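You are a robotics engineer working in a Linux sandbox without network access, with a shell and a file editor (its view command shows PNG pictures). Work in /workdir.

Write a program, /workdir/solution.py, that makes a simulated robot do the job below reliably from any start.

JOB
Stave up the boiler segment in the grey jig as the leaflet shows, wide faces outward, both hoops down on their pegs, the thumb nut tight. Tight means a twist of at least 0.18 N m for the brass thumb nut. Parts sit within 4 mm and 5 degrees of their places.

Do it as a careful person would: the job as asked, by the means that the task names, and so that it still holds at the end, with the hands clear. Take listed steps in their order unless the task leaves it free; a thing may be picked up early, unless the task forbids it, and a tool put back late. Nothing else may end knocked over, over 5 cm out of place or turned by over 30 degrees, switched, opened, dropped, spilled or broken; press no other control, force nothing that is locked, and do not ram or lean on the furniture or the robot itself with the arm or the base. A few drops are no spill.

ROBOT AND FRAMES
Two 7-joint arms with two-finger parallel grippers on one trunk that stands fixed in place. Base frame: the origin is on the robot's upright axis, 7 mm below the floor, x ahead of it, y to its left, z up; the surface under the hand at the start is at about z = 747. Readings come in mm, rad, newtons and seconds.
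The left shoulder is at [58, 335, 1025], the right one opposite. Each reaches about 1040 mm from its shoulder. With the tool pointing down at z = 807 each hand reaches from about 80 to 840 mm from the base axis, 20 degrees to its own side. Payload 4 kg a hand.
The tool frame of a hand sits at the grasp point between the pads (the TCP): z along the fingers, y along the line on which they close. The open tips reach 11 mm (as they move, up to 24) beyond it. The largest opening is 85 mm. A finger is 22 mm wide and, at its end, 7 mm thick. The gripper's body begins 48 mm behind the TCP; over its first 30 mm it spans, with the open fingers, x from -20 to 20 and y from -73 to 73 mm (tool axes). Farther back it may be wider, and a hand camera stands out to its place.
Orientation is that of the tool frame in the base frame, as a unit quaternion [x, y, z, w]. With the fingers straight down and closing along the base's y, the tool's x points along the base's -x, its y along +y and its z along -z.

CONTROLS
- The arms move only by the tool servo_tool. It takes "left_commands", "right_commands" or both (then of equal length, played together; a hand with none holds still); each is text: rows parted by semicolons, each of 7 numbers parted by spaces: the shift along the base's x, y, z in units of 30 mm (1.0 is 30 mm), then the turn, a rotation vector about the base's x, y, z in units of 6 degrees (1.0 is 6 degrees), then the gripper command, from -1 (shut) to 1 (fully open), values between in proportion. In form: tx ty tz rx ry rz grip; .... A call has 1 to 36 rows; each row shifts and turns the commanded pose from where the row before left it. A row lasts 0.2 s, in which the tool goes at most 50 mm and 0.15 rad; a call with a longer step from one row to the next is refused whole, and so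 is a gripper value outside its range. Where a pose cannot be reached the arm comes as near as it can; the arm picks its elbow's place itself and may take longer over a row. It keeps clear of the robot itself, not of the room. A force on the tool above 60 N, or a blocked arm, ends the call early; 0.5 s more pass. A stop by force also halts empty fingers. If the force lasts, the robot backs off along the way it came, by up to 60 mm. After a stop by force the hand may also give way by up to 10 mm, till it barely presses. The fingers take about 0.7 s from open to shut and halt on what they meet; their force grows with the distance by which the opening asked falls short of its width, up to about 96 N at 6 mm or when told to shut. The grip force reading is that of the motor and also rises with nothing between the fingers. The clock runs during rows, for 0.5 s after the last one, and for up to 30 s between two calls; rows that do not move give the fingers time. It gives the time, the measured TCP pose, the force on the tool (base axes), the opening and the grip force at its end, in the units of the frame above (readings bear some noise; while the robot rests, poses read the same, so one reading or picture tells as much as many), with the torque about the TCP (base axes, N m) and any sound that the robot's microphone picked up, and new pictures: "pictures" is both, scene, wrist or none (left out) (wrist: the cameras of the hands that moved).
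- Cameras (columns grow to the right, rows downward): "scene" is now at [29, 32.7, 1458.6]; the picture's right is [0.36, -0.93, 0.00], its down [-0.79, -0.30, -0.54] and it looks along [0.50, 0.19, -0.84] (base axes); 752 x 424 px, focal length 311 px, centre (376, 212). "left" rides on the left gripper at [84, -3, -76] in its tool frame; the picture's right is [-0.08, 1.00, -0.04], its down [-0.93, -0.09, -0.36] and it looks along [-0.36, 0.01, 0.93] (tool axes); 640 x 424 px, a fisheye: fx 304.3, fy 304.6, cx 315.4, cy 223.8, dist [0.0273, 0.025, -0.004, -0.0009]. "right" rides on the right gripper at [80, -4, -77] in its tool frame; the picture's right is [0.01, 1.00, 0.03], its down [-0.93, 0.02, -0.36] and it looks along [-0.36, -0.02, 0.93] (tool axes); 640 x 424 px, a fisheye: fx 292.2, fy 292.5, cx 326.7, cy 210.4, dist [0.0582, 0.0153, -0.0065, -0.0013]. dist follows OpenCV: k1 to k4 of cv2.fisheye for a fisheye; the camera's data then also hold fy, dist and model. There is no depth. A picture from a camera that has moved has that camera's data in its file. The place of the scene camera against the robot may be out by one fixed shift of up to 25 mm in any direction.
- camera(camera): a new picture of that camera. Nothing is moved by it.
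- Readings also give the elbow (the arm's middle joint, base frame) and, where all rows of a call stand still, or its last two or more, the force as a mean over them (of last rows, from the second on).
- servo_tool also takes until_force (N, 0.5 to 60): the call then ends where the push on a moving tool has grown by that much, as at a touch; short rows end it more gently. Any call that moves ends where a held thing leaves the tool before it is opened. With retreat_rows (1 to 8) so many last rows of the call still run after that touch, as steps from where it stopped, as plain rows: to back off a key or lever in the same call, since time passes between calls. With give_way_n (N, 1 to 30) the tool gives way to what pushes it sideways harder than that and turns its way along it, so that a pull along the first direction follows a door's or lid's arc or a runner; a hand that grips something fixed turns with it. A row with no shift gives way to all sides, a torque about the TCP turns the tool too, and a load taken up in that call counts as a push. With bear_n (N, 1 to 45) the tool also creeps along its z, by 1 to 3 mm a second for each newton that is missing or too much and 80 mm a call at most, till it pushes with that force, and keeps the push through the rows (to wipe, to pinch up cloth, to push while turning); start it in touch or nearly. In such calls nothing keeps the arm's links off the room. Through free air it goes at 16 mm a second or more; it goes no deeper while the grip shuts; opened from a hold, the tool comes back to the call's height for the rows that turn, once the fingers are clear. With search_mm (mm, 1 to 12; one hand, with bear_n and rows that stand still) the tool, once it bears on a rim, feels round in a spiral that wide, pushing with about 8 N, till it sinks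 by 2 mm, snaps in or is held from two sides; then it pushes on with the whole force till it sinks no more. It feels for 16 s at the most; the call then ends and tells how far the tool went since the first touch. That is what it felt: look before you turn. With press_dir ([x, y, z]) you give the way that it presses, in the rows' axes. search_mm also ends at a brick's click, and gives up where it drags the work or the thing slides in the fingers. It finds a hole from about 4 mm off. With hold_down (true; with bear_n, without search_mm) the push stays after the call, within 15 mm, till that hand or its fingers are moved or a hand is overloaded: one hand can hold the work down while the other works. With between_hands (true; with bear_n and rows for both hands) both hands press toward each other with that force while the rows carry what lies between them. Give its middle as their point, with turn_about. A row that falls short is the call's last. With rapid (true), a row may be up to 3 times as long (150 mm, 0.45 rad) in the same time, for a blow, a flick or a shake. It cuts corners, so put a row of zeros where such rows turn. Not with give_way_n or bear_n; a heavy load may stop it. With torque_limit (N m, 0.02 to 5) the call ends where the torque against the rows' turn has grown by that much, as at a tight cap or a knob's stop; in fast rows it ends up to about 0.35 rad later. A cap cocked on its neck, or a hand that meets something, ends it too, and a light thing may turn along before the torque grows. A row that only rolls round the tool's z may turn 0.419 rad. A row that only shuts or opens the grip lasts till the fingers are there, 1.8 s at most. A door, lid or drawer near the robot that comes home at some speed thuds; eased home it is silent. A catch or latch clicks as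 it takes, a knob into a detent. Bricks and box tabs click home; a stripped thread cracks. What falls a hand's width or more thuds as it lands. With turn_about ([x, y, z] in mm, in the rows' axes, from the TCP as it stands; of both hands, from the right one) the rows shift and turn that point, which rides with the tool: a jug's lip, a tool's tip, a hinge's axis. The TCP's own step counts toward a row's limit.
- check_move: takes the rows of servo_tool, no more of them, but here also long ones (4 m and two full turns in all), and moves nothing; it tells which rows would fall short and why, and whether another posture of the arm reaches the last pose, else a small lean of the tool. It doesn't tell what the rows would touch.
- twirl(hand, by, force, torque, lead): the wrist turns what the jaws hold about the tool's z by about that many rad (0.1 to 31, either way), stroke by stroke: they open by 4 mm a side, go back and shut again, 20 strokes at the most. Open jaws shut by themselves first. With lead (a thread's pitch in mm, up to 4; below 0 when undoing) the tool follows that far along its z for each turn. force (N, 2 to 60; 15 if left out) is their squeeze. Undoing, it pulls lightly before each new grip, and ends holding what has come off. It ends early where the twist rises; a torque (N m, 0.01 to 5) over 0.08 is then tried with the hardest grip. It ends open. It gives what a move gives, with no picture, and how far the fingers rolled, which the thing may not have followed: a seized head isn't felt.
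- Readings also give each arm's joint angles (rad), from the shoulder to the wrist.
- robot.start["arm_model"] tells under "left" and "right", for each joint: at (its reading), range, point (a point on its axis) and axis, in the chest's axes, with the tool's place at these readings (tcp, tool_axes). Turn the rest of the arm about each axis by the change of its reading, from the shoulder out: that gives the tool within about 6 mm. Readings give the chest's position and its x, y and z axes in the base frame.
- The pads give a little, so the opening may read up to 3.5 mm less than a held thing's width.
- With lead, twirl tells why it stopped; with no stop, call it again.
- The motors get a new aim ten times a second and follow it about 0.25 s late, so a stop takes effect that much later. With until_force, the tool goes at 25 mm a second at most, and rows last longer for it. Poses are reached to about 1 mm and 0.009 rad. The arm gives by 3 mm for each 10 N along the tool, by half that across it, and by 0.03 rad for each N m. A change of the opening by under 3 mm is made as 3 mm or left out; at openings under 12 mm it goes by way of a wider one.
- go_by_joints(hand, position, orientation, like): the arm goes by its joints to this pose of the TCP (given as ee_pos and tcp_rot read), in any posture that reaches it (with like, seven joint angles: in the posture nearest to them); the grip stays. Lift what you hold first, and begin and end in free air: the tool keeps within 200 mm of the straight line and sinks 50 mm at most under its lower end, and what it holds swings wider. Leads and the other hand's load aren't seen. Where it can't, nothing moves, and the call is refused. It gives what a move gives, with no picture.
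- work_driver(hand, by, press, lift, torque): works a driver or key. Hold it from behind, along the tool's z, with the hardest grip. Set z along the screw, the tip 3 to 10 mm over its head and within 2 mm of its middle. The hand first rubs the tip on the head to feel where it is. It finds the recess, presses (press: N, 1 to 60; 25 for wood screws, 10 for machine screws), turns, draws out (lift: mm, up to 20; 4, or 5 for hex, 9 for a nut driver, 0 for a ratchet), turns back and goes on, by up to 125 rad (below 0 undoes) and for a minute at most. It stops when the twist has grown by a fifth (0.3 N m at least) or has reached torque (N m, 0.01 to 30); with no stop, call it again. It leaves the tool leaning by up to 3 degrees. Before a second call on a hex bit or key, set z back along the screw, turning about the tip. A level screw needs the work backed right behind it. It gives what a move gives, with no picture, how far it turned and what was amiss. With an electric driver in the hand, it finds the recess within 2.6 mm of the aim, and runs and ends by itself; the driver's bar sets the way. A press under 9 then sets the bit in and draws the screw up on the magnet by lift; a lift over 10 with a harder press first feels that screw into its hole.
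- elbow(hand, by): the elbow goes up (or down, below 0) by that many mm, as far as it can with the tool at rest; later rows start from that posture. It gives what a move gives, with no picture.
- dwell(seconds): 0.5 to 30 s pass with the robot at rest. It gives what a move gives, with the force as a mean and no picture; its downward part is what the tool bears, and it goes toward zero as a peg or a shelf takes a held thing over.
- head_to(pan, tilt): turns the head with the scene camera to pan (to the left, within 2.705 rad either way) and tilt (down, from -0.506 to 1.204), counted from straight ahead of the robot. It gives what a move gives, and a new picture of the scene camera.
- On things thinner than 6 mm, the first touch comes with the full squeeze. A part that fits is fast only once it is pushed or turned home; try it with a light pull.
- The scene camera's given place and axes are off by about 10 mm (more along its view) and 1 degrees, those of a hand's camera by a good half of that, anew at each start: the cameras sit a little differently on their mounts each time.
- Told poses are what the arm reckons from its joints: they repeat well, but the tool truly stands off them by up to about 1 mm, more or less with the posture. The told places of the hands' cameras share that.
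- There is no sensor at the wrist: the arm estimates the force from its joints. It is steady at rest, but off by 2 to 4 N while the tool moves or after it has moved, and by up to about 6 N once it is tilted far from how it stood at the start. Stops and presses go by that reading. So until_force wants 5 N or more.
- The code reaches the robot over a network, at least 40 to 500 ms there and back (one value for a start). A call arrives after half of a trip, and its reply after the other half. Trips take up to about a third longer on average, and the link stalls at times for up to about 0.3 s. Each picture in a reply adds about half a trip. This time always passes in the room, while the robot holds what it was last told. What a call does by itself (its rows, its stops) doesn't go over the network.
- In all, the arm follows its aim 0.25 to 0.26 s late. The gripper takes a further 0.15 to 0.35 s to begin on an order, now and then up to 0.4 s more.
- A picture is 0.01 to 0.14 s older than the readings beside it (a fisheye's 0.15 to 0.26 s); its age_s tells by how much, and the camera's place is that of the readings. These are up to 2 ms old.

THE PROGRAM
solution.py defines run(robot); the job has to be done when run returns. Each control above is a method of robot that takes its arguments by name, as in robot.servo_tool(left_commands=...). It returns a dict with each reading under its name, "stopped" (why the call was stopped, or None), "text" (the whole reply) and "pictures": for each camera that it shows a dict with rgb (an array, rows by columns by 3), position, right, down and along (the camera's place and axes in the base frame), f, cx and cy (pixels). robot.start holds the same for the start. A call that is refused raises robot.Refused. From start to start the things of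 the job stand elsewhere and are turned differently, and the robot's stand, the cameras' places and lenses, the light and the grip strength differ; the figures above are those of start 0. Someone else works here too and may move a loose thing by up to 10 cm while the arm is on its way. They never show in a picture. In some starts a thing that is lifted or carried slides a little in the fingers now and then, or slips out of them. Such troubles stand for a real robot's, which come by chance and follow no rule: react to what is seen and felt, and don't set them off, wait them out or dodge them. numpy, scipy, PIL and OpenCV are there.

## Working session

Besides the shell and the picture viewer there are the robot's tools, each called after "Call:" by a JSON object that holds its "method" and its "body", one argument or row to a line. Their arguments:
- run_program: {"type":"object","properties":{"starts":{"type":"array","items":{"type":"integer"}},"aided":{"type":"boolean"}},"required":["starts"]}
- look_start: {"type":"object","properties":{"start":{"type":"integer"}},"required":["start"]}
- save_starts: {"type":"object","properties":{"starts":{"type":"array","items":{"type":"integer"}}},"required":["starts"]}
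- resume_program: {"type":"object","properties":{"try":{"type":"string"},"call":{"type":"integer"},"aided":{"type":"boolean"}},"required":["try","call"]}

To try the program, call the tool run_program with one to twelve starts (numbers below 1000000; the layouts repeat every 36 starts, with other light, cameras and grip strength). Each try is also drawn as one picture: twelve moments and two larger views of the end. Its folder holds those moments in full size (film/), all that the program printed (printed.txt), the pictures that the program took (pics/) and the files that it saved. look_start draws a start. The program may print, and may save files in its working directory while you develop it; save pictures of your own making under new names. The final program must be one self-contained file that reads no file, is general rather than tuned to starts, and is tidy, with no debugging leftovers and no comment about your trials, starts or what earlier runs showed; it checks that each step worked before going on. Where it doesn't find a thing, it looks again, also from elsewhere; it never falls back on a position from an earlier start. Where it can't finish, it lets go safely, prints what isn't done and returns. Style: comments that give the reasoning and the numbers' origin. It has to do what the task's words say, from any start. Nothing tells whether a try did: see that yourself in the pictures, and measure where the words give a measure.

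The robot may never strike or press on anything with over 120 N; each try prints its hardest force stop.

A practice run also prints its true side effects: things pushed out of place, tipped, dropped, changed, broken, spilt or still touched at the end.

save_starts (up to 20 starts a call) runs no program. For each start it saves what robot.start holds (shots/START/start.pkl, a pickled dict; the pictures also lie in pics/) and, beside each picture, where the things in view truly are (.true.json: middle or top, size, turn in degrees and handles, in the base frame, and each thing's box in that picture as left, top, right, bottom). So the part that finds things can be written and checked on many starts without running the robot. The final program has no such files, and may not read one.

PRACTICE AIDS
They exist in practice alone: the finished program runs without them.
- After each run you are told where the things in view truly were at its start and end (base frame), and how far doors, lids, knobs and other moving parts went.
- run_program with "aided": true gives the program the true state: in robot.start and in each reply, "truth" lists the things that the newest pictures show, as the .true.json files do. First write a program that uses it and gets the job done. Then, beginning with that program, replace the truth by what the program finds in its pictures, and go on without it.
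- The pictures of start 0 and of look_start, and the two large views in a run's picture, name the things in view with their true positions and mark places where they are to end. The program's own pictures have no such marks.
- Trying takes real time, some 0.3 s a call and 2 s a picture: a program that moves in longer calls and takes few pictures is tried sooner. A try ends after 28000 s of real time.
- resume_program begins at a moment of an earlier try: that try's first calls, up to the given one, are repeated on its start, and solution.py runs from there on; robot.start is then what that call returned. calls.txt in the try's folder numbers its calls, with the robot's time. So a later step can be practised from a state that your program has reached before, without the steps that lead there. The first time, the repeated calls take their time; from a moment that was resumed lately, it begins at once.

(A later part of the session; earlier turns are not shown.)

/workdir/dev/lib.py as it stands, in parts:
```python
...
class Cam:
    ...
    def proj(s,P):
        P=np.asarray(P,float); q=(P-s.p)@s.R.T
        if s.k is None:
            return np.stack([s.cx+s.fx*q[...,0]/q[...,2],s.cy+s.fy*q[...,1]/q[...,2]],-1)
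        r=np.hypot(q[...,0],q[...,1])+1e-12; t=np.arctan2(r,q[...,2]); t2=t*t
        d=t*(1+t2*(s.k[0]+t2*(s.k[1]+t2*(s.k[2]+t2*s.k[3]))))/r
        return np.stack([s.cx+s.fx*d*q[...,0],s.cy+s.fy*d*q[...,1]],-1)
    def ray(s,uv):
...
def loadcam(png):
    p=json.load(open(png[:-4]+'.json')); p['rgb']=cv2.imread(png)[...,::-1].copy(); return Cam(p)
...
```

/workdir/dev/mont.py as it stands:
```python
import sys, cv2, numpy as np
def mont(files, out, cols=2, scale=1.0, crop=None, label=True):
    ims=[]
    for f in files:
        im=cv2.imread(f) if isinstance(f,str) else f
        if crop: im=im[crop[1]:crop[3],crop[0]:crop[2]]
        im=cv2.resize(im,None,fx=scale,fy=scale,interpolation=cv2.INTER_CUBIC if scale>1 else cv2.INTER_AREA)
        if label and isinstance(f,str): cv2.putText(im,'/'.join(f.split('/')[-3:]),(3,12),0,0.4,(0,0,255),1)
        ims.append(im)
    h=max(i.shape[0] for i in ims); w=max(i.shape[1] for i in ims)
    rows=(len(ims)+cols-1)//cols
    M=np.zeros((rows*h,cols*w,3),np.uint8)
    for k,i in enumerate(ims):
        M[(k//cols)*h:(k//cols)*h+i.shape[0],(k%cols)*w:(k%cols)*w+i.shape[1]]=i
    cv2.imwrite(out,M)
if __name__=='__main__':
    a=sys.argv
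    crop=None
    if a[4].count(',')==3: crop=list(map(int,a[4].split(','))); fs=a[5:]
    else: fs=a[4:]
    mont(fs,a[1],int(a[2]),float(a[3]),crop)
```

View /tmp/b.png

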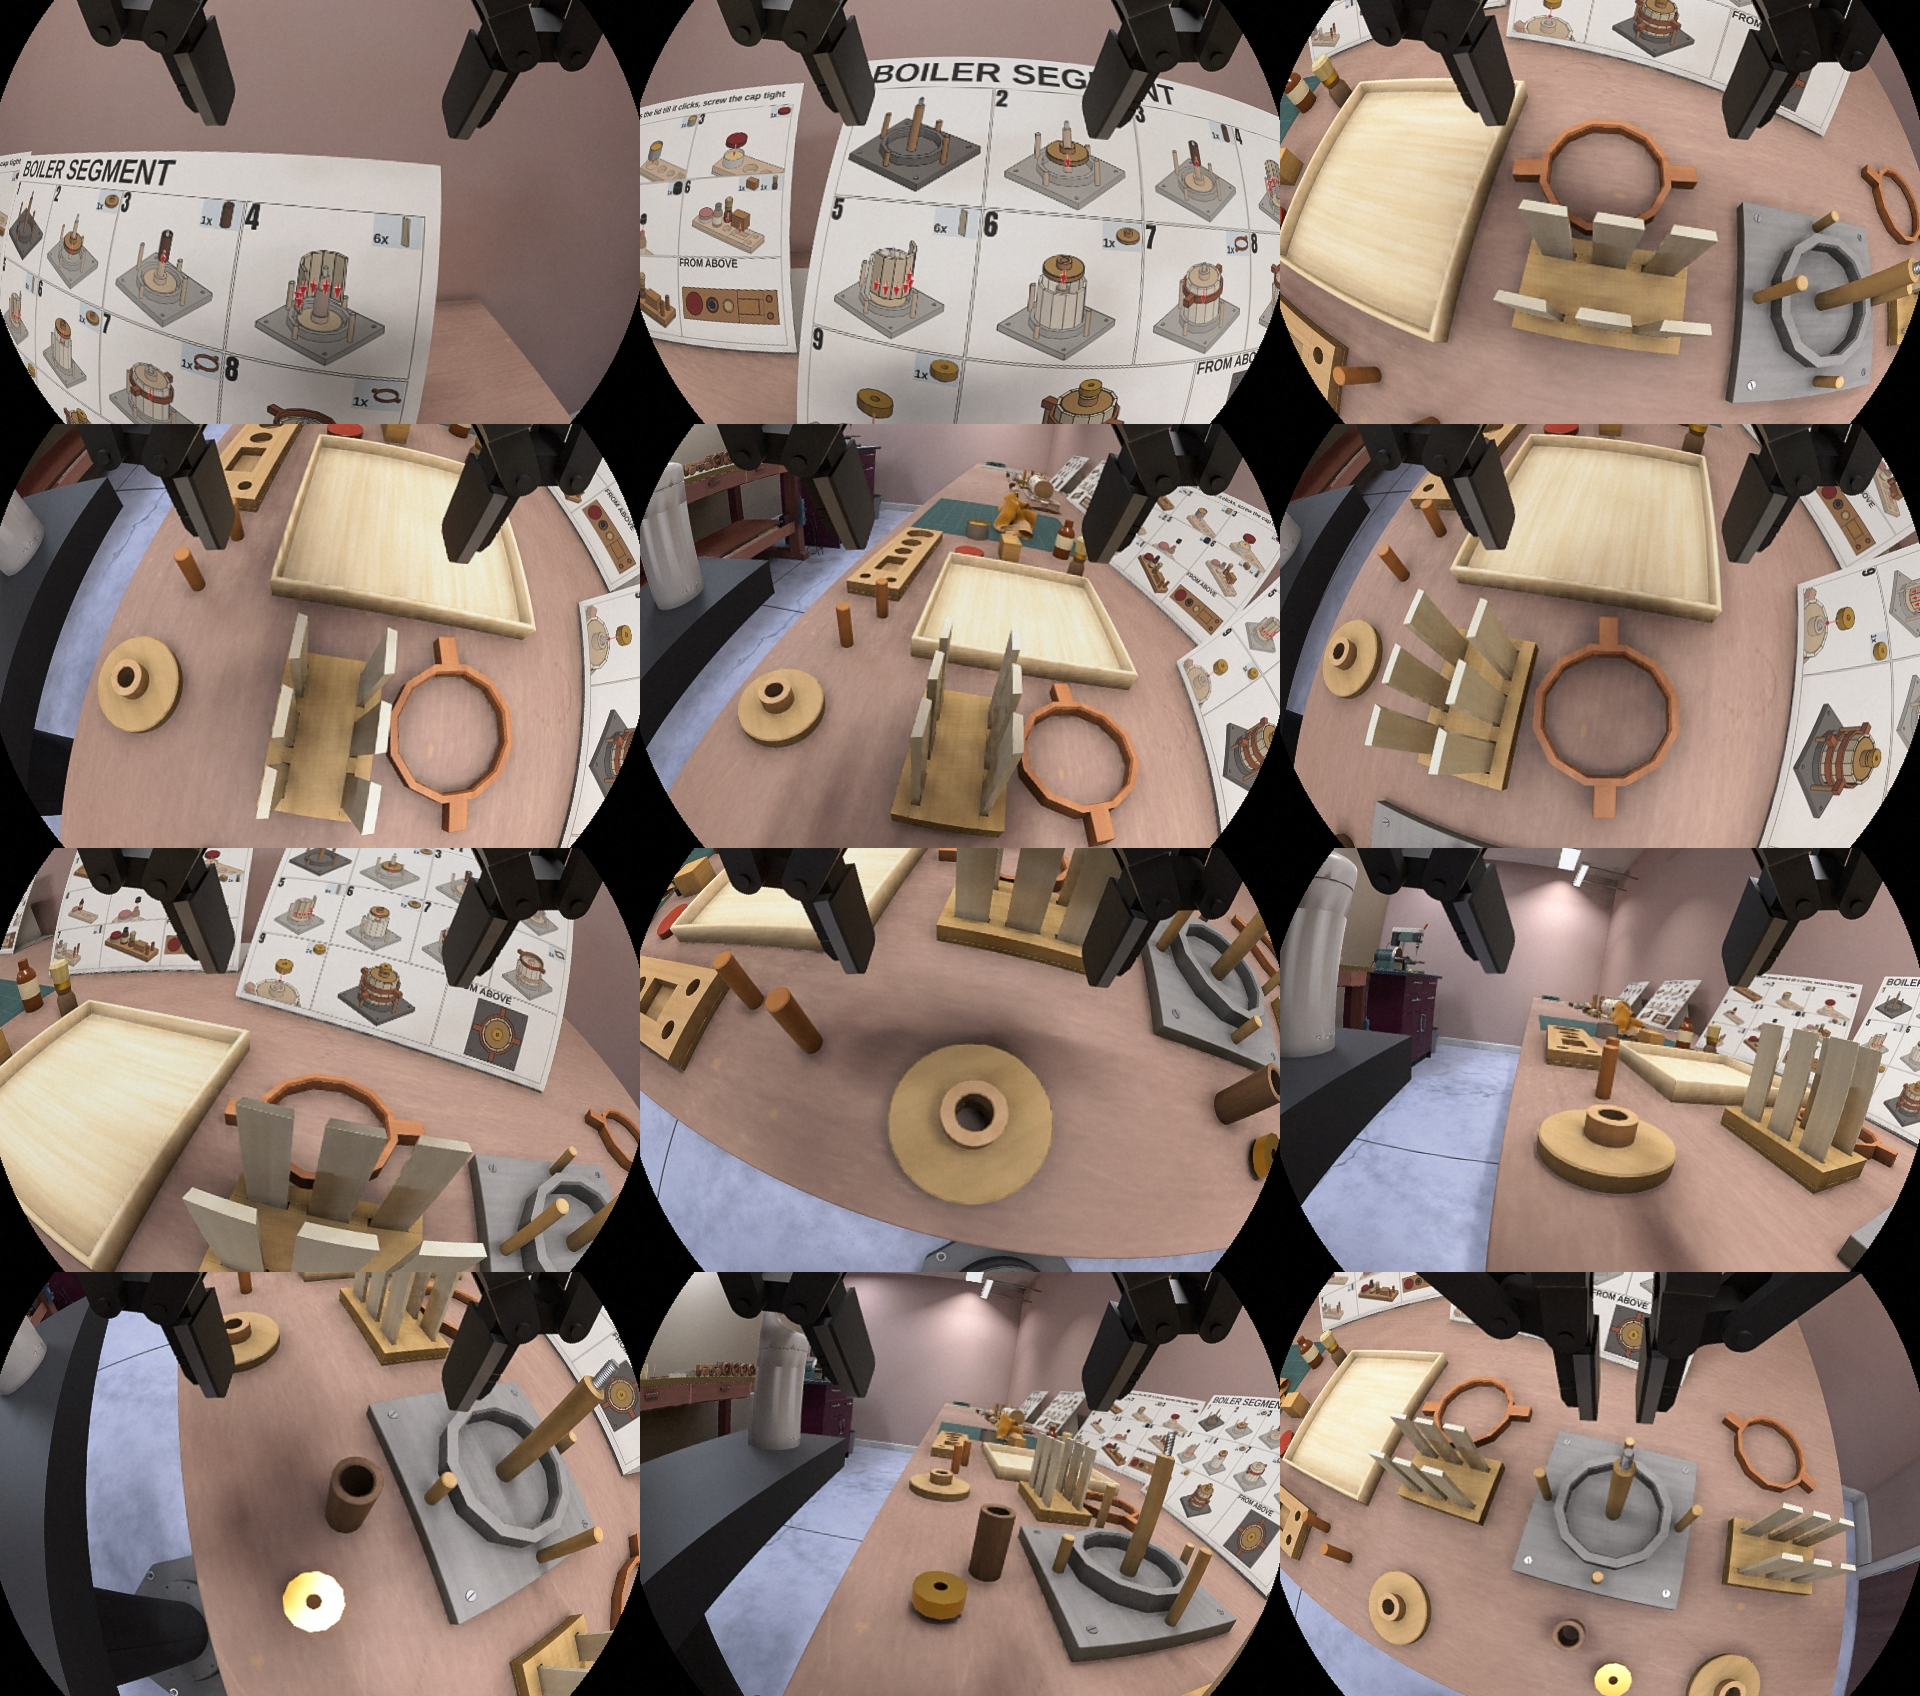

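```bash
cd /workdir/dev; cat > calib_sift.py <<'E'
from lib import *
from scipy.optimize import least_squares
import copy,sys
def corr(c,x):
    d=copy.copy(c); d.p=c.p+x[:3]@c.R; d.R=Rot.from_rotvec(x[3:6]/1000).as_matrix()@c.R; return d
def calib(fs):
    cams=[loadcam(f) for f in fs]
    sift=cv2.SIFT_create(1500,contrastThreshold=0.02)
    K=[]
    for c in cams:
        g=cv2.cvtColor(c.rgb,cv2.COLOR_RGB2GRAY); m=np.zeros_like(g); cv2.circle(m,(int(c.cx),int(c.cy)),300,255,-1); m[280:]=0
        k,d=sift.detectAndCompute(g,m); K.append((np.array([p.pt for p in k])-0.25,d))
    bf=cv2.BFMatcher(); M=[]
    def res(x,M):
        cc=[corr(c,x) for c in cams]; out=[]
        for i,j,a,b in M:
            da=cc[i].ray(a+x[6:8]); db=cc[j].ray(b+x[6:8]); t=cc[j].p-cc[i].p; t/=np.linalg.norm(t)
            na=np.cross(t,da); nb=np.cross(t,db)
            out.append(300*(na*db).sum(1)/np.sqrt((na**2).sum(1)+(nb**2).sum(1)))
        return out
    for i in range(len(cams)):
        for j in range(i):
            if np.linalg.norm(cams[i].p-cams[j].p)<20: continue
            m=[a for a,b in bf.knnMatch(K[i][1],K[j][1],k=2) if a.distance<0.7*b.distance]
            if len(m)<8: continue
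            a=K[i][0][[q.queryIdx for q in m]]; b=K[j][0][[q.trainIdx for q in m]]
            ok=abs(res(np.zeros(8),[(i,j,a,b)])[0])<15
            if ok.sum()>=8: M.append((i,j,a[ok],b[ok]))
    x=np.zeros(8)
    for fsn in (3,0.5):
        x=least_squares(lambda x:np.concatenate(res(x,M)+[x[6:]*3]),x,loss='cauchy',f_scale=fsn).x
    r=np.concatenate(res(x,M)); print(len(M),len(r),x.round(2),np.median(abs(r)),np.median(abs(np.concatenate(res(x*0,M)))))
    return x
if __name__=='__main__':
    fs=sorted(glob.glob('../runs/004_start3/pics/*_left.png'))[:-5]+sorted(glob.glob('../runs/003_start3/pics/*_left.png'))[-4:]
    x=calib(fs); np.save('cal3.npy',x)
E
time python3 calib_sift.py
cat > ortho.py <<'E'
from calib_sift import *
def ortho(c,ctr,half,z,res=0.25,yaw=0):
    g=np.arange(-half,half+1e-6,res); U,V=np.meshgrid(g,-g); a=np.radians(yaw)
    P=np.stack([ctr[0]+U*np.cos(a)-V*np.sin(a),ctr[1]+U*np.sin(a)+V*np.cos(a),np.full_like(U,z)],-1)
    uv=c.proj(P).astype(np.float32)
    return cv2.remap(c.rgb[...,::-1].copy(),uv[...,0],uv[...,1],cv2.INTER_CUBIC)
E
python3 - <<'E'
from ortho import *
from mont import mont
x=np.load('cal3.npy'); L=lambda n:corr(loadcam(f'../runs/004_start3/pics/{n:03d}_left.png'),x)
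mont([ortho(L(26),(508,171),60,832,.2,-94),ortho(L(27),(508,171),60,832,.2,-94),ortho(L(30),(603,179),75,755,.25,-86),ortho(L(8),(497,-6),75,768,.25,-94),ortho(L(35),(362,188),45,766,.15,-94),ortho(L(42),(370,-15),60,758,.2,-94)],'/tmp/a.png',3)
E
```

```text
205 4309 [-2.61  0.66  4.46  0.75 -0.44  7.99  0.09 -0.01] 0.49974125343511683 1.7447222921598373
real	0m17.900s
user	0m21.766s
sys	0m0.256s
```

View /tmp/a.png

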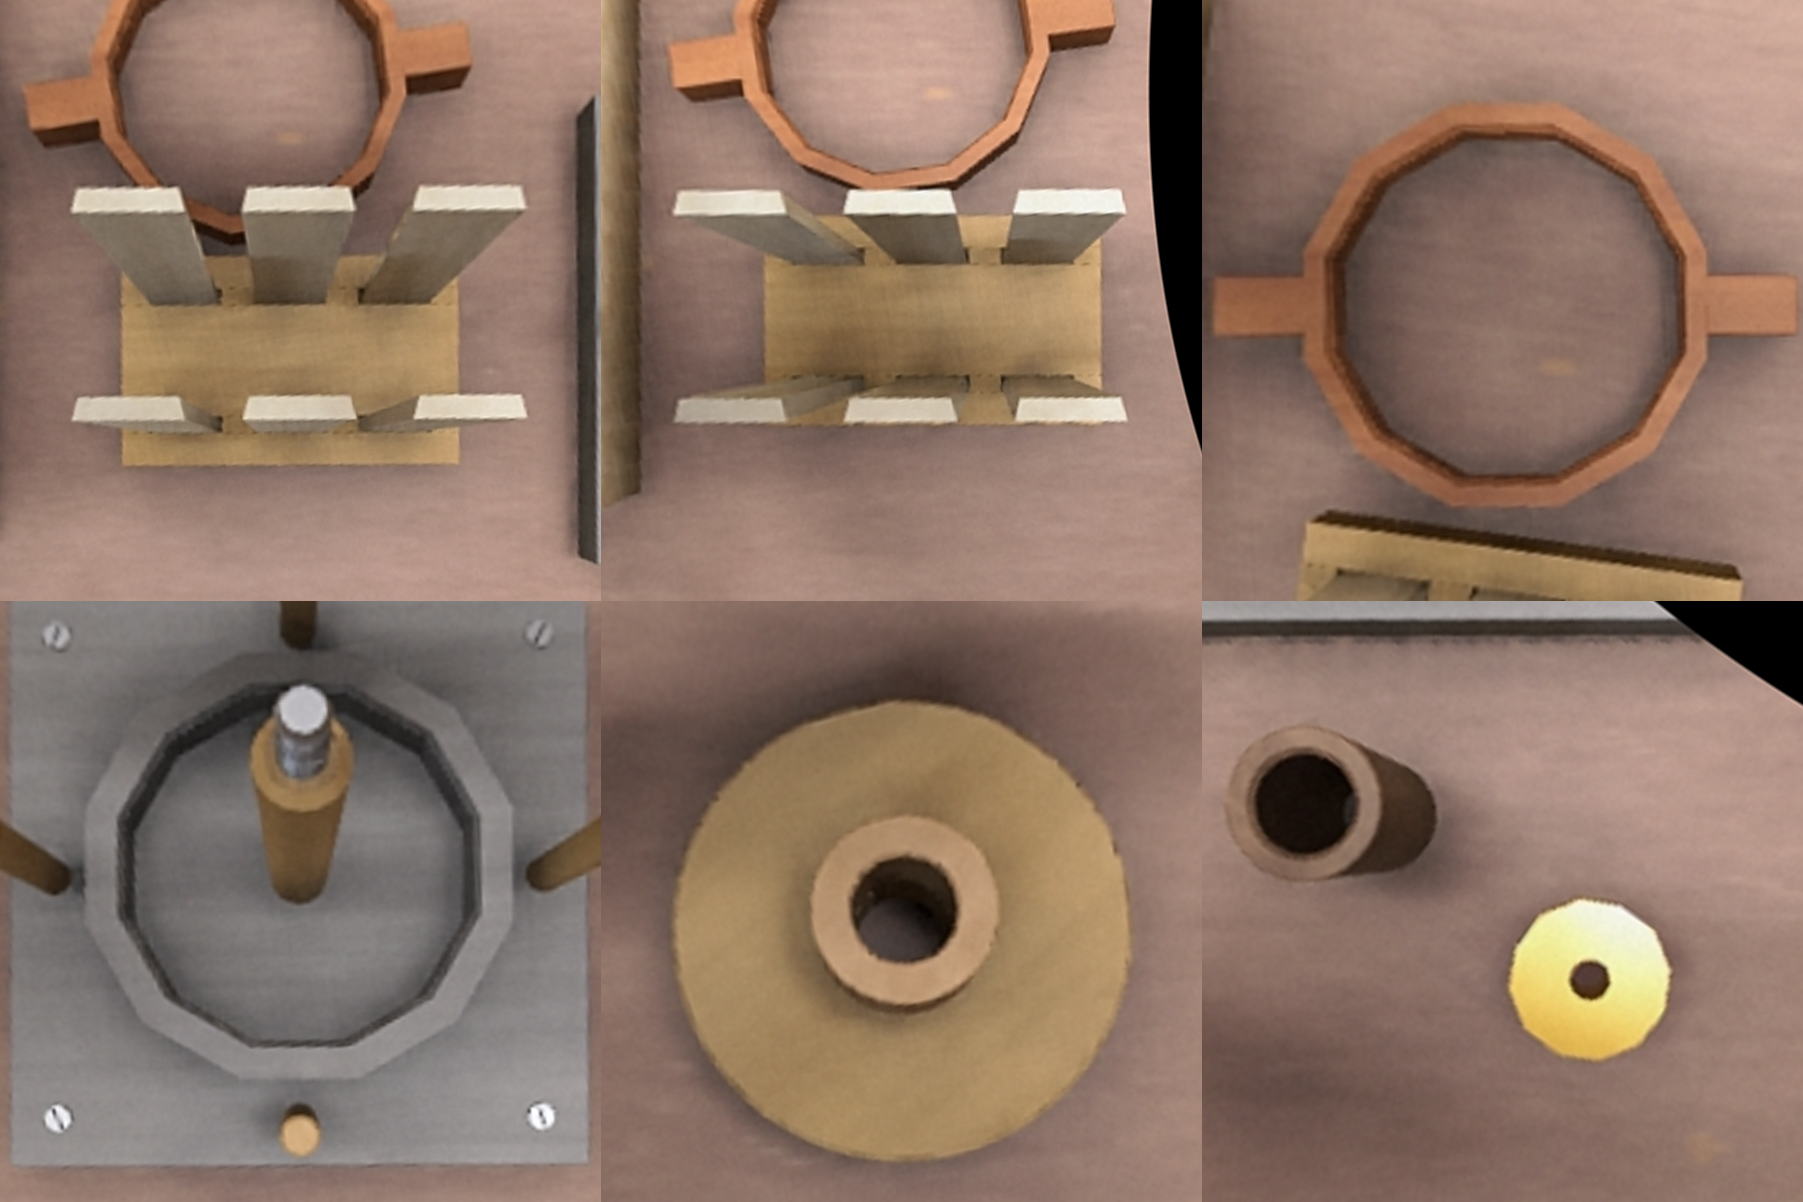

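```bash
cd /workdir/dev; cat > ef.py <<'E'
from calib_sift import *
class Solid:
    """upright prism / tube"""
    def __init__(s,z0,z1,outer=None,inner=0,sides=0,at=(0,0),corners=None,n=48,edges='tbvTB',turn=0):
        s.z0,s.z1,s.outer,s.inner,s.at,s.n,s.which=z0,z1,outer,inner,np.array(at,float),n,edges
        s.c=None
        if sides:
            a=(np.arange(sides)+.5)*2*np.pi/sides+turn; corners=np.c_[np.cos(a),np.sin(a)]*outer/np.cos(np.pi/sides)
        if corners is not None:
            s.c=np.array(corners,float); d=np.roll(s.c,-1,0)-s.c; nn=np.c_[d[:,1],-d[:,0]]; s.planes=nn/(nn*s.c).sum(1)[:,None]
        s.k=inner/outer if inner else 0
    def inside(s,P,m=0.15):
        q=P[...,:2]-s.at
        if s.c is None: g=np.hypot(q[...,0],q[...,1]); ok=(g<s.outer-m)&((g>s.inner+m)|(s.k==0))
        else:
            g=q@s.planes.T; w=m*np.linalg.norm(s.planes,axis=1); ok=((g+w).max(-1)<1)&(((g-w).max(-1)>s.k)|(s.k==0))
        return ok&(P[...,2]>s.z0-m)&(P[...,2]<s.z1-m)
    def edges(s,eye):
        if s.c is None:
            a=np.arange(s.n)*2*np.pi/s.n; rim=np.c_[np.cos(a),np.sin(a)]*s.outer; tan=np.c_[-np.sin(a),np.cos(a)]
            e=eye[:2]-s.at; a=np.arctan2(e[1],e[0])+np.array([1,-1])*np.arccos(min(1,s.outer/np.hypot(*e))); up=np.c_[np.cos(a),np.sin(a)]*s.outer
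        else:
            m=s.n//len(s.c); d=np.roll(s.c,-1,0)-s.c; f=(np.arange(m)+1)/(m+1)
            rim=(s.c[:,None]+d[:,None]*f[:,None]).reshape(-1,2); tan=np.repeat(d/np.linalg.norm(d,axis=1)[:,None],m,0)
            e=eye[:2]-s.at; v=s.c-e; a=np.arctan2(v[:,0]*e[1]-v[:,1]*e[0],-(v@e)); up=s.c[[a.argmin(),a.argmax()]]
        P=[];T=[]
        for ch,k,z in (('t',1,s.z1),('b',1,s.z0),('T',s.k,s.z1),('B',s.k,s.z0)):
            if ch in s.which and k: P.append(np.c_[rim*k+s.at,np.full(len(rim),z)]); T.append(np.c_[tan,np.zeros(len(rim))])
        if 'v' in s.which:
            for u in up:
                z=np.linspace(s.z0,s.z1,12)[1:-1]; P.append(np.c_[np.tile(u+s.at,(10,1)),z]); T.append(np.tile([0,0,1.],(10,1)))
        return np.vstack(P),np.vstack(T)
def medges(sol,eye):
    E=[s.edges(eye) for s in sol if s.which]; return np.vstack([e[0] for e in E]),np.vstack([e[1] for e in E])
STEP=np.r_[np.arange(0.7,8,0.7),np.arange(8,160,2.5)]
def visible(sol,P,eye):
    d=eye-P; d/=np.linalg.norm(d,axis=1)[:,None]; Q=P[:,None]+d[:,None]*STEP[:,None]
    h=np.zeros(len(P),bool)
    for s in sol: h|=s.inside(Q).any(1)
    return ~h
def search(c,uv,n,R):
    if not hasattr(c,'im'): c.im=cv2.GaussianBlur(c.rgb.astype(np.float32),(0,0),0.5)
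    s=np.arange(-R-1,R+1.01,0.5); t=np.c_[-n[:,1],n[:,0]]; pr=0
    for o in (-1.5,-.5,.5,1.5):
        q=(uv[:,None]+n[:,None]*s[:,None]+t[:,None]*o).astype(np.float32); pr=pr+cv2.remap(c.im,q[...,0],q[...,1],cv2.INTER_CUBIC)/4
    g=np.linalg.norm(pr[:,2:]-pr[:,:-2],axis=2); s=s[1:-1]
    pk=(g[:,1:-1]>g[:,:-2])&(g[:,1:-1]>=g[:,2:])
    sc=np.where(pk,g[:,1:-1]*np.exp(-(s[1:-1]/R)**2),0); i=sc.argmax(1)+1; r=np.arange(len(uv))
    a,b,cc=g[r,i-1],g[r,i],g[r,i+1]; off=s[i]+0.25*(a-cc)/np.minimum(a-2*b+cc,-1e-6)
    st=np.where(sc.max(1)>0,b,0)
    return np.where(st>0,off,0),st
def fit(build,x0,prior,cams,camf,Rs=(8,5,3,2,2),draw=None,maxv=285):
    """build(x)->(solids,R,t); camf(x,i)->cam"""
    x=np.array(x0,float); x0=x.copy(); prior=np.array(prior,float)
    def pts(x,i,m=None):
        sol,R,t=m or build(x); c=camf(x,i); eye=(c.p-t)@R; P,T=medges(sol,eye); return sol,eye,P,T,R,t,c
    for Rr in Rs:
        obs=[]
        for i in range(len(cams)):
            sol,eye,P,T,R,t,c=pts(x,i); uv=c.proj(P@R.T+t); d=c.proj((P+T*.1)@R.T+t)-uv; L=np.linalg.norm(d,axis=1); d/=L[:,None]; n=np.c_[-d[:,1],d[:,0]]
            ok=visible(sol,P,eye)&(uv[:,1]>5)&(uv[:,1]<maxv)&(np.hypot(uv[:,0]-c.cx,uv[:,1]-c.cy)<300)&(L>0.02)
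            idx=np.flatnonzero(ok)
            if len(idx)==0: idx=np.array([0])
            off,st=search(cams[i],uv[idx],n[idx],Rr)
            obs.append((idx,uv[idx]+n[idx]*off[:,None],n[idx],np.clip((st-4)/12,0,1)))
        def res(x):
            m=build(x); out=[]
            for i,(idx,q,n,w) in enumerate(obs):
                sol,eye,P,T,R,t,c=pts(x,i,m); out.append(((c.proj(P[idx]@R.T+t)-q)*n).sum(1))
            return np.concatenate(out)
        w0=np.concatenate([o[3] for o in obs]); r=res(x); J=np.stack([(res(x+np.eye(len(x))[k]*prior[k]*1e-3)-r)/1e-3 for k in range(len(x))],1)
        d=np.zeros(len(x))
        for it in range(8):
            w=w0/(1+((r+J@d)/(Rr*(0.2+0.5*0.5**it)))**2); H=(J.T*w)@J+np.eye(len(x)); d=-np.linalg.solve(H,(J.T*w)@r+(x-x0)/prior)
        x=x+d*prior
    r=res(x); sd=np.sqrt(np.diag(np.linalg.inv(H)))*prior
    if draw is not None:
        for i,(idx,q,n,w) in enumerate(obs):
            sol,eye,P,T,R,t,c=pts(x,i); uv=c.proj(P[idx]@R.T+t); lo=np.maximum(uv.min(0)-10,0).astype(int); hi=(uv.max(0)+10).astype(int); k=600/max(hi-lo)
            im=cv2.resize(cams[i].rgb[lo[1]:hi[1],lo[0]:hi[0],::-1],None,fx=k,fy=k,interpolation=cv2.INTER_CUBIC); e=abs(((uv-q)*n).sum(1))
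            for p,ee,ww in zip((uv-lo+.5)*k-.5,e,w): cv2.circle(im,tuple(np.round(p).astype(int)),1,(255,0,0) if ww<.3 else (0,255,0) if ee<.6 else (0,0,255),-1)
            draw.append(im)
    return x,sd,np.median(abs(r[w0>.5]))
def Rz(a): return Rot.from_euler('z',a,degrees=True).as_matrix()
E
cat > m_jig.py <<'E'
from ef import *
from mont import mont
x=np.load('cal3.npy'); L=lambda n:loadcam(f'../runs/004_start3/pics/{n:03d}_left.png')
cams=[L(n) for n in (6,8,9,10,12,13,14,16,17,19,20,22,23,42,44)]+[loadcam(f) for f in sorted(glob.glob('../runs/003_start3/pics/*_left.png'))[-4:]]
D=dict(x=497,y=-6,z=753,yaw=-94,half=77.5,th=12,rout=53.5,rch=45.5,rin=44,rh=16,ch=2,pr=7,ph=99,sr=3.9,sh=117,pegR=64,pegR2=64,pegr=4.8,short=27,tall=54)
N=len(D)
def build(x):
    d=type('o',(),dict(zip(D,x)))
    sol=[Solid(-d.th,0,d.half,sides=4,n=96),Solid(0,d.rh,d.rout,d.rch,12,edges='tbT'),Solid(0,d.rh-d.ch,d.rout,d.rin,12,edges='TB'),Solid(0,d.ph,d.pr,n=16),Solid(d.ph,d.sh,d.sr,n=12,edges='tv')]
    for at,h in (((d.pegR,0),d.tall),((-d.pegR,0),d.tall),((0,d.pegR2),d.short),((0,-d.pegR2),d.short)): sol.append(Solid(0,h,d.pegr,at=at,n=12))
    return sol,Rz(d.yaw),x[:3]
def camf(x,i): return corr(corr(cams[i],x[N:N+6]),np.r_[x[N+6+3*i:N+9+3*i]@cams[i].R.T,0,0,0])
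dr=[]
xx,sd,m=fit(build,np.r_[list(D.values()),x[:6],np.zeros(3*len(cams))],[10]*N+[10]*3+[15]*3+[.5]*3*len(cams),cams,camf,(8,6,4,3,2,1.5,1.5),dr)
print({k:(round(float(a),2),round(float(b),2)) for k,a,b in zip(D,xx,sd)},xx[N:N+6].round(2),m); print(xx[N+6:].reshape(-1,3).round(1).tolist())
np.save('cal3b.npy',xx[N:N+6])
mont([dr[i] for i in (1,7,11,13,14,18)],'/tmp/a.png',3)
E
time python3 m_jig.py
```

```text
{'x': (500.95, 0.13), 'y': (-6.09, 0.13), 'z': (754.0, 0.38), 'yaw': (-93.95, 0.08), 'half': (76.53, 0.17), 'th': (12.75, 0.32), 'rout': (48.95, 0.12), 'rch': (48.51, 0.13), 'rin': (47.82, 0.12), 'rh': (14.84, 0.15), 'ch': (14.12, 0.36), 'pr': (3.58, 0.08), 'ph': (96.37, 0.31), 'sr': (2.55, 0.05), 'sh': (116.83, 0.34), 'pegR': (64.16, 0.16), 'pegR2': (65.26, 0.15), 'pegr': (0.0, 0.03), 'short': (27.22, 0.19), 'tall': (53.98, 0.19)} [-3.07  1.3   4.97 -1.53 -1.43  3.21] 0.44977393716960823
[[-0.0, -0.5, 0.1], [0.4, -0.2, -0.4], [0.3, 0.2, -0.0], [0.0, -0.0, 0.2], [0.2, -0.1, 0.1], [0.5, -0.2, 0.2], [0.2, -0.7, 0.1], [-0.0, 0.5, 0.2], [0.3, 0.5, -0.2], [-0.3, 0.4, 0.1], [-0.5, -0.4, 0.1], [-0.5, -0.0, -0.3], [-0.5, 0.6, 0.0], [-0.1, -0.4, -0.0], [0.4, 0.4, 0.2], [0.1, -0.0, -0.1], [0.1, 0.0, -0.0], [-0.0, 0.4, 0.0], [-0.6, -0.6, -0.3]]
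real	0m13.323s
user	0m14.255s
sys	0m0.156s
```

View /tmp/a.png

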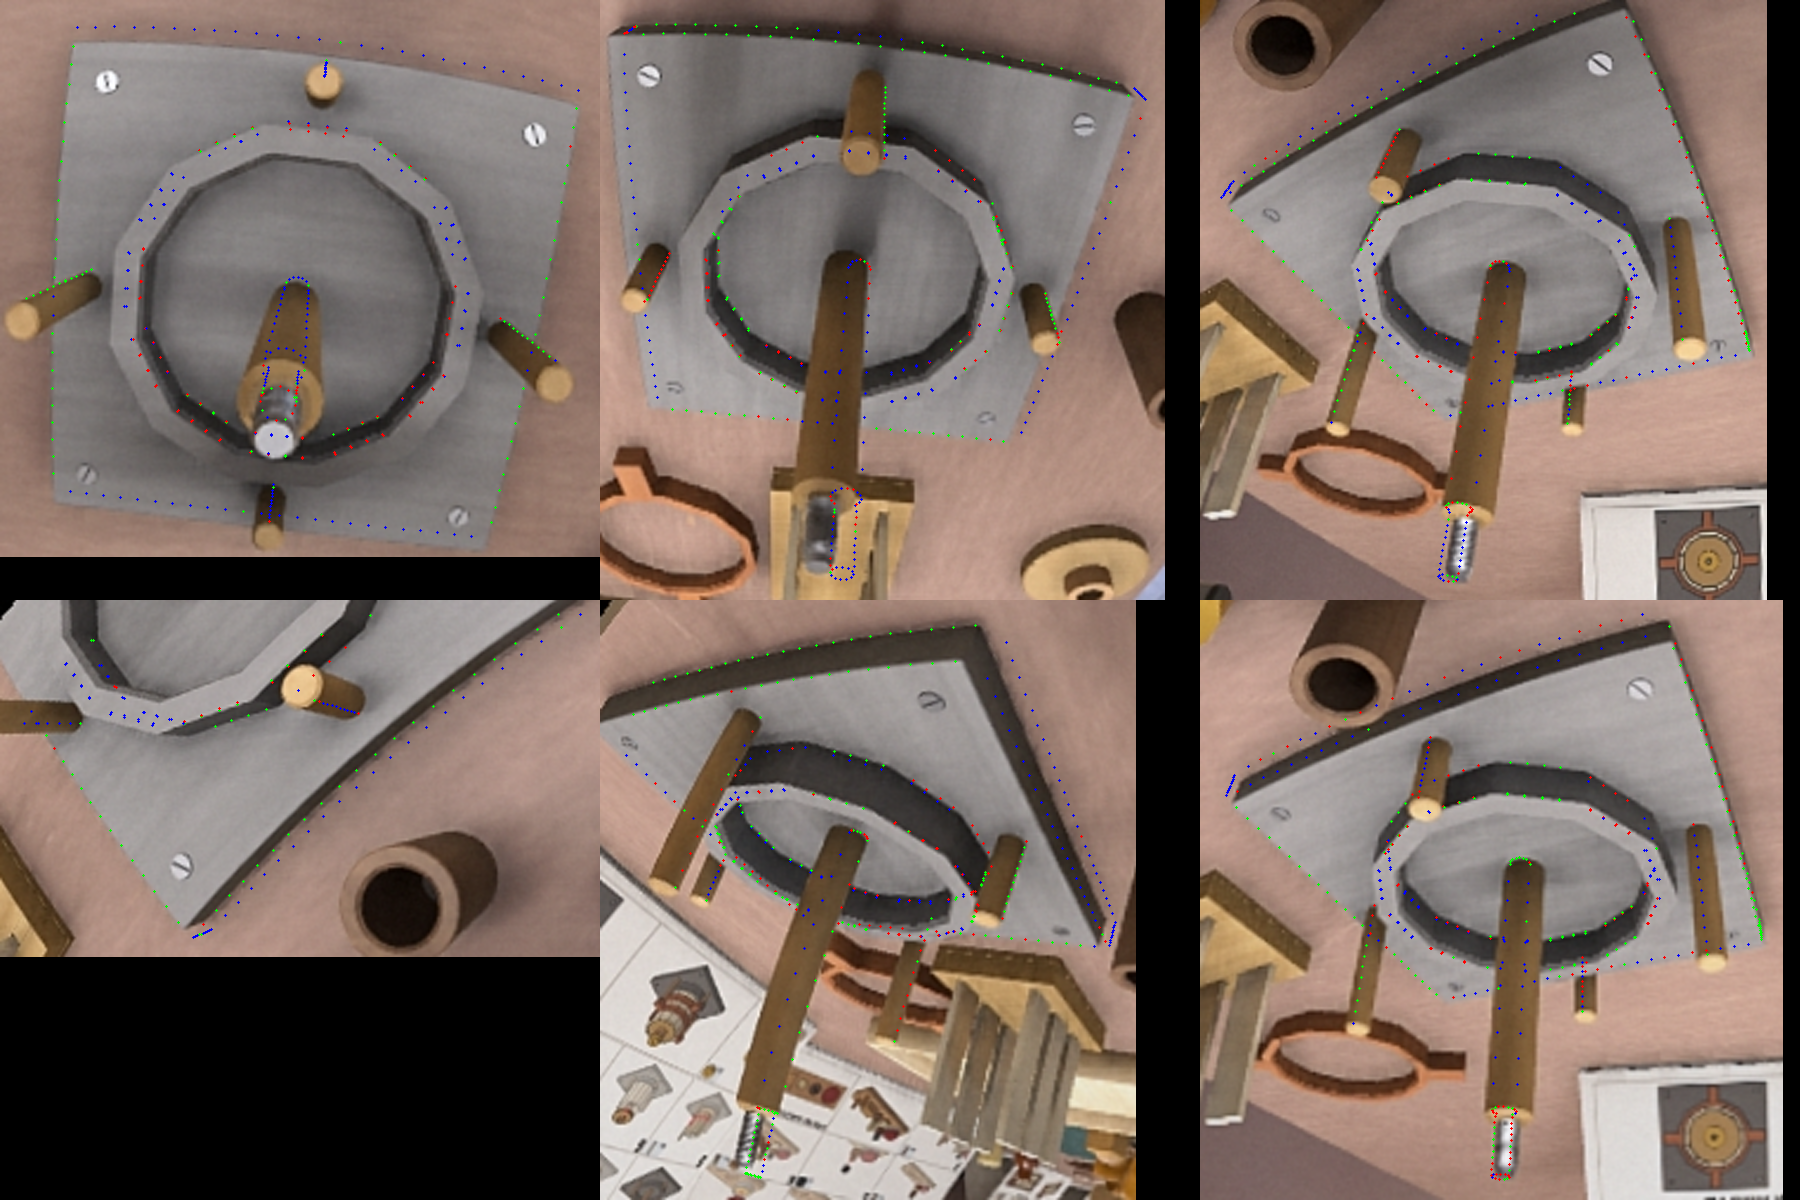

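```bash
cd /workdir/dev; sed -i 's/x=497,y=-6,/x=505.7,y=-6.5,/; s/(8,6,4,3,2,1.5,1.5)/(4,3,3,2,1.5,1.5)/' m_jig.py; python3 m_jig.py
```

```text
{'x': (505.49, 0.13), 'y': (-6.4, 0.13), 'z': (753.29, 0.37), 'yaw': (-93.79, 0.06), 'half': (76.73, 0.16), 'th': (12.47, 0.19), 'rout': (52.8, 0.11), 'rch': (44.94, 0.1), 'rin': (44.92, 0.1), 'rh': (15.83, 0.11), 'ch': (0.03, 0.11), 'pr': (7.44, 0.04), 'ph': (96.93, 0.26), 'sr': (3.05, 0.04), 'sh': (115.83, 0.3), 'pegR': (65.03, 0.14), 'pegR2': (65.01, 0.14), 'pegr': (4.53, 0.02), 'short': (28.23, 0.16), 'tall': (54.59, 0.18)} [-2.72  0.01  5.12  2.47 -1.18  7.12] 0.20356479951703116
[[-0.4, -0.3, -0.4], [-0.1, -0.2, -0.3], [0.2, 0.0, -0.3], [0.1, 0.0, 0.1], [0.0, 0.1, 0.2], [-0.1, -0.1, 0.4], [0.2, -0.7, 0.6], [-0.1, 0.3, 0.2], [0.3, 0.7, -0.2], [-0.2, 0.4, 0.0], [0.2, -0.3, 0.2], [-0.0, -0.4, -0.2], [-0.3, 0.7, 0.0], [0.4, -0.3, -0.2], [0.0, -0.2, 0.2], [0.0, 0.1, -0.1], [0.0, 0.2, 0.0], [-0.0, 0.3, 0.2], [-0.3, -0.3, -0.3]]
```

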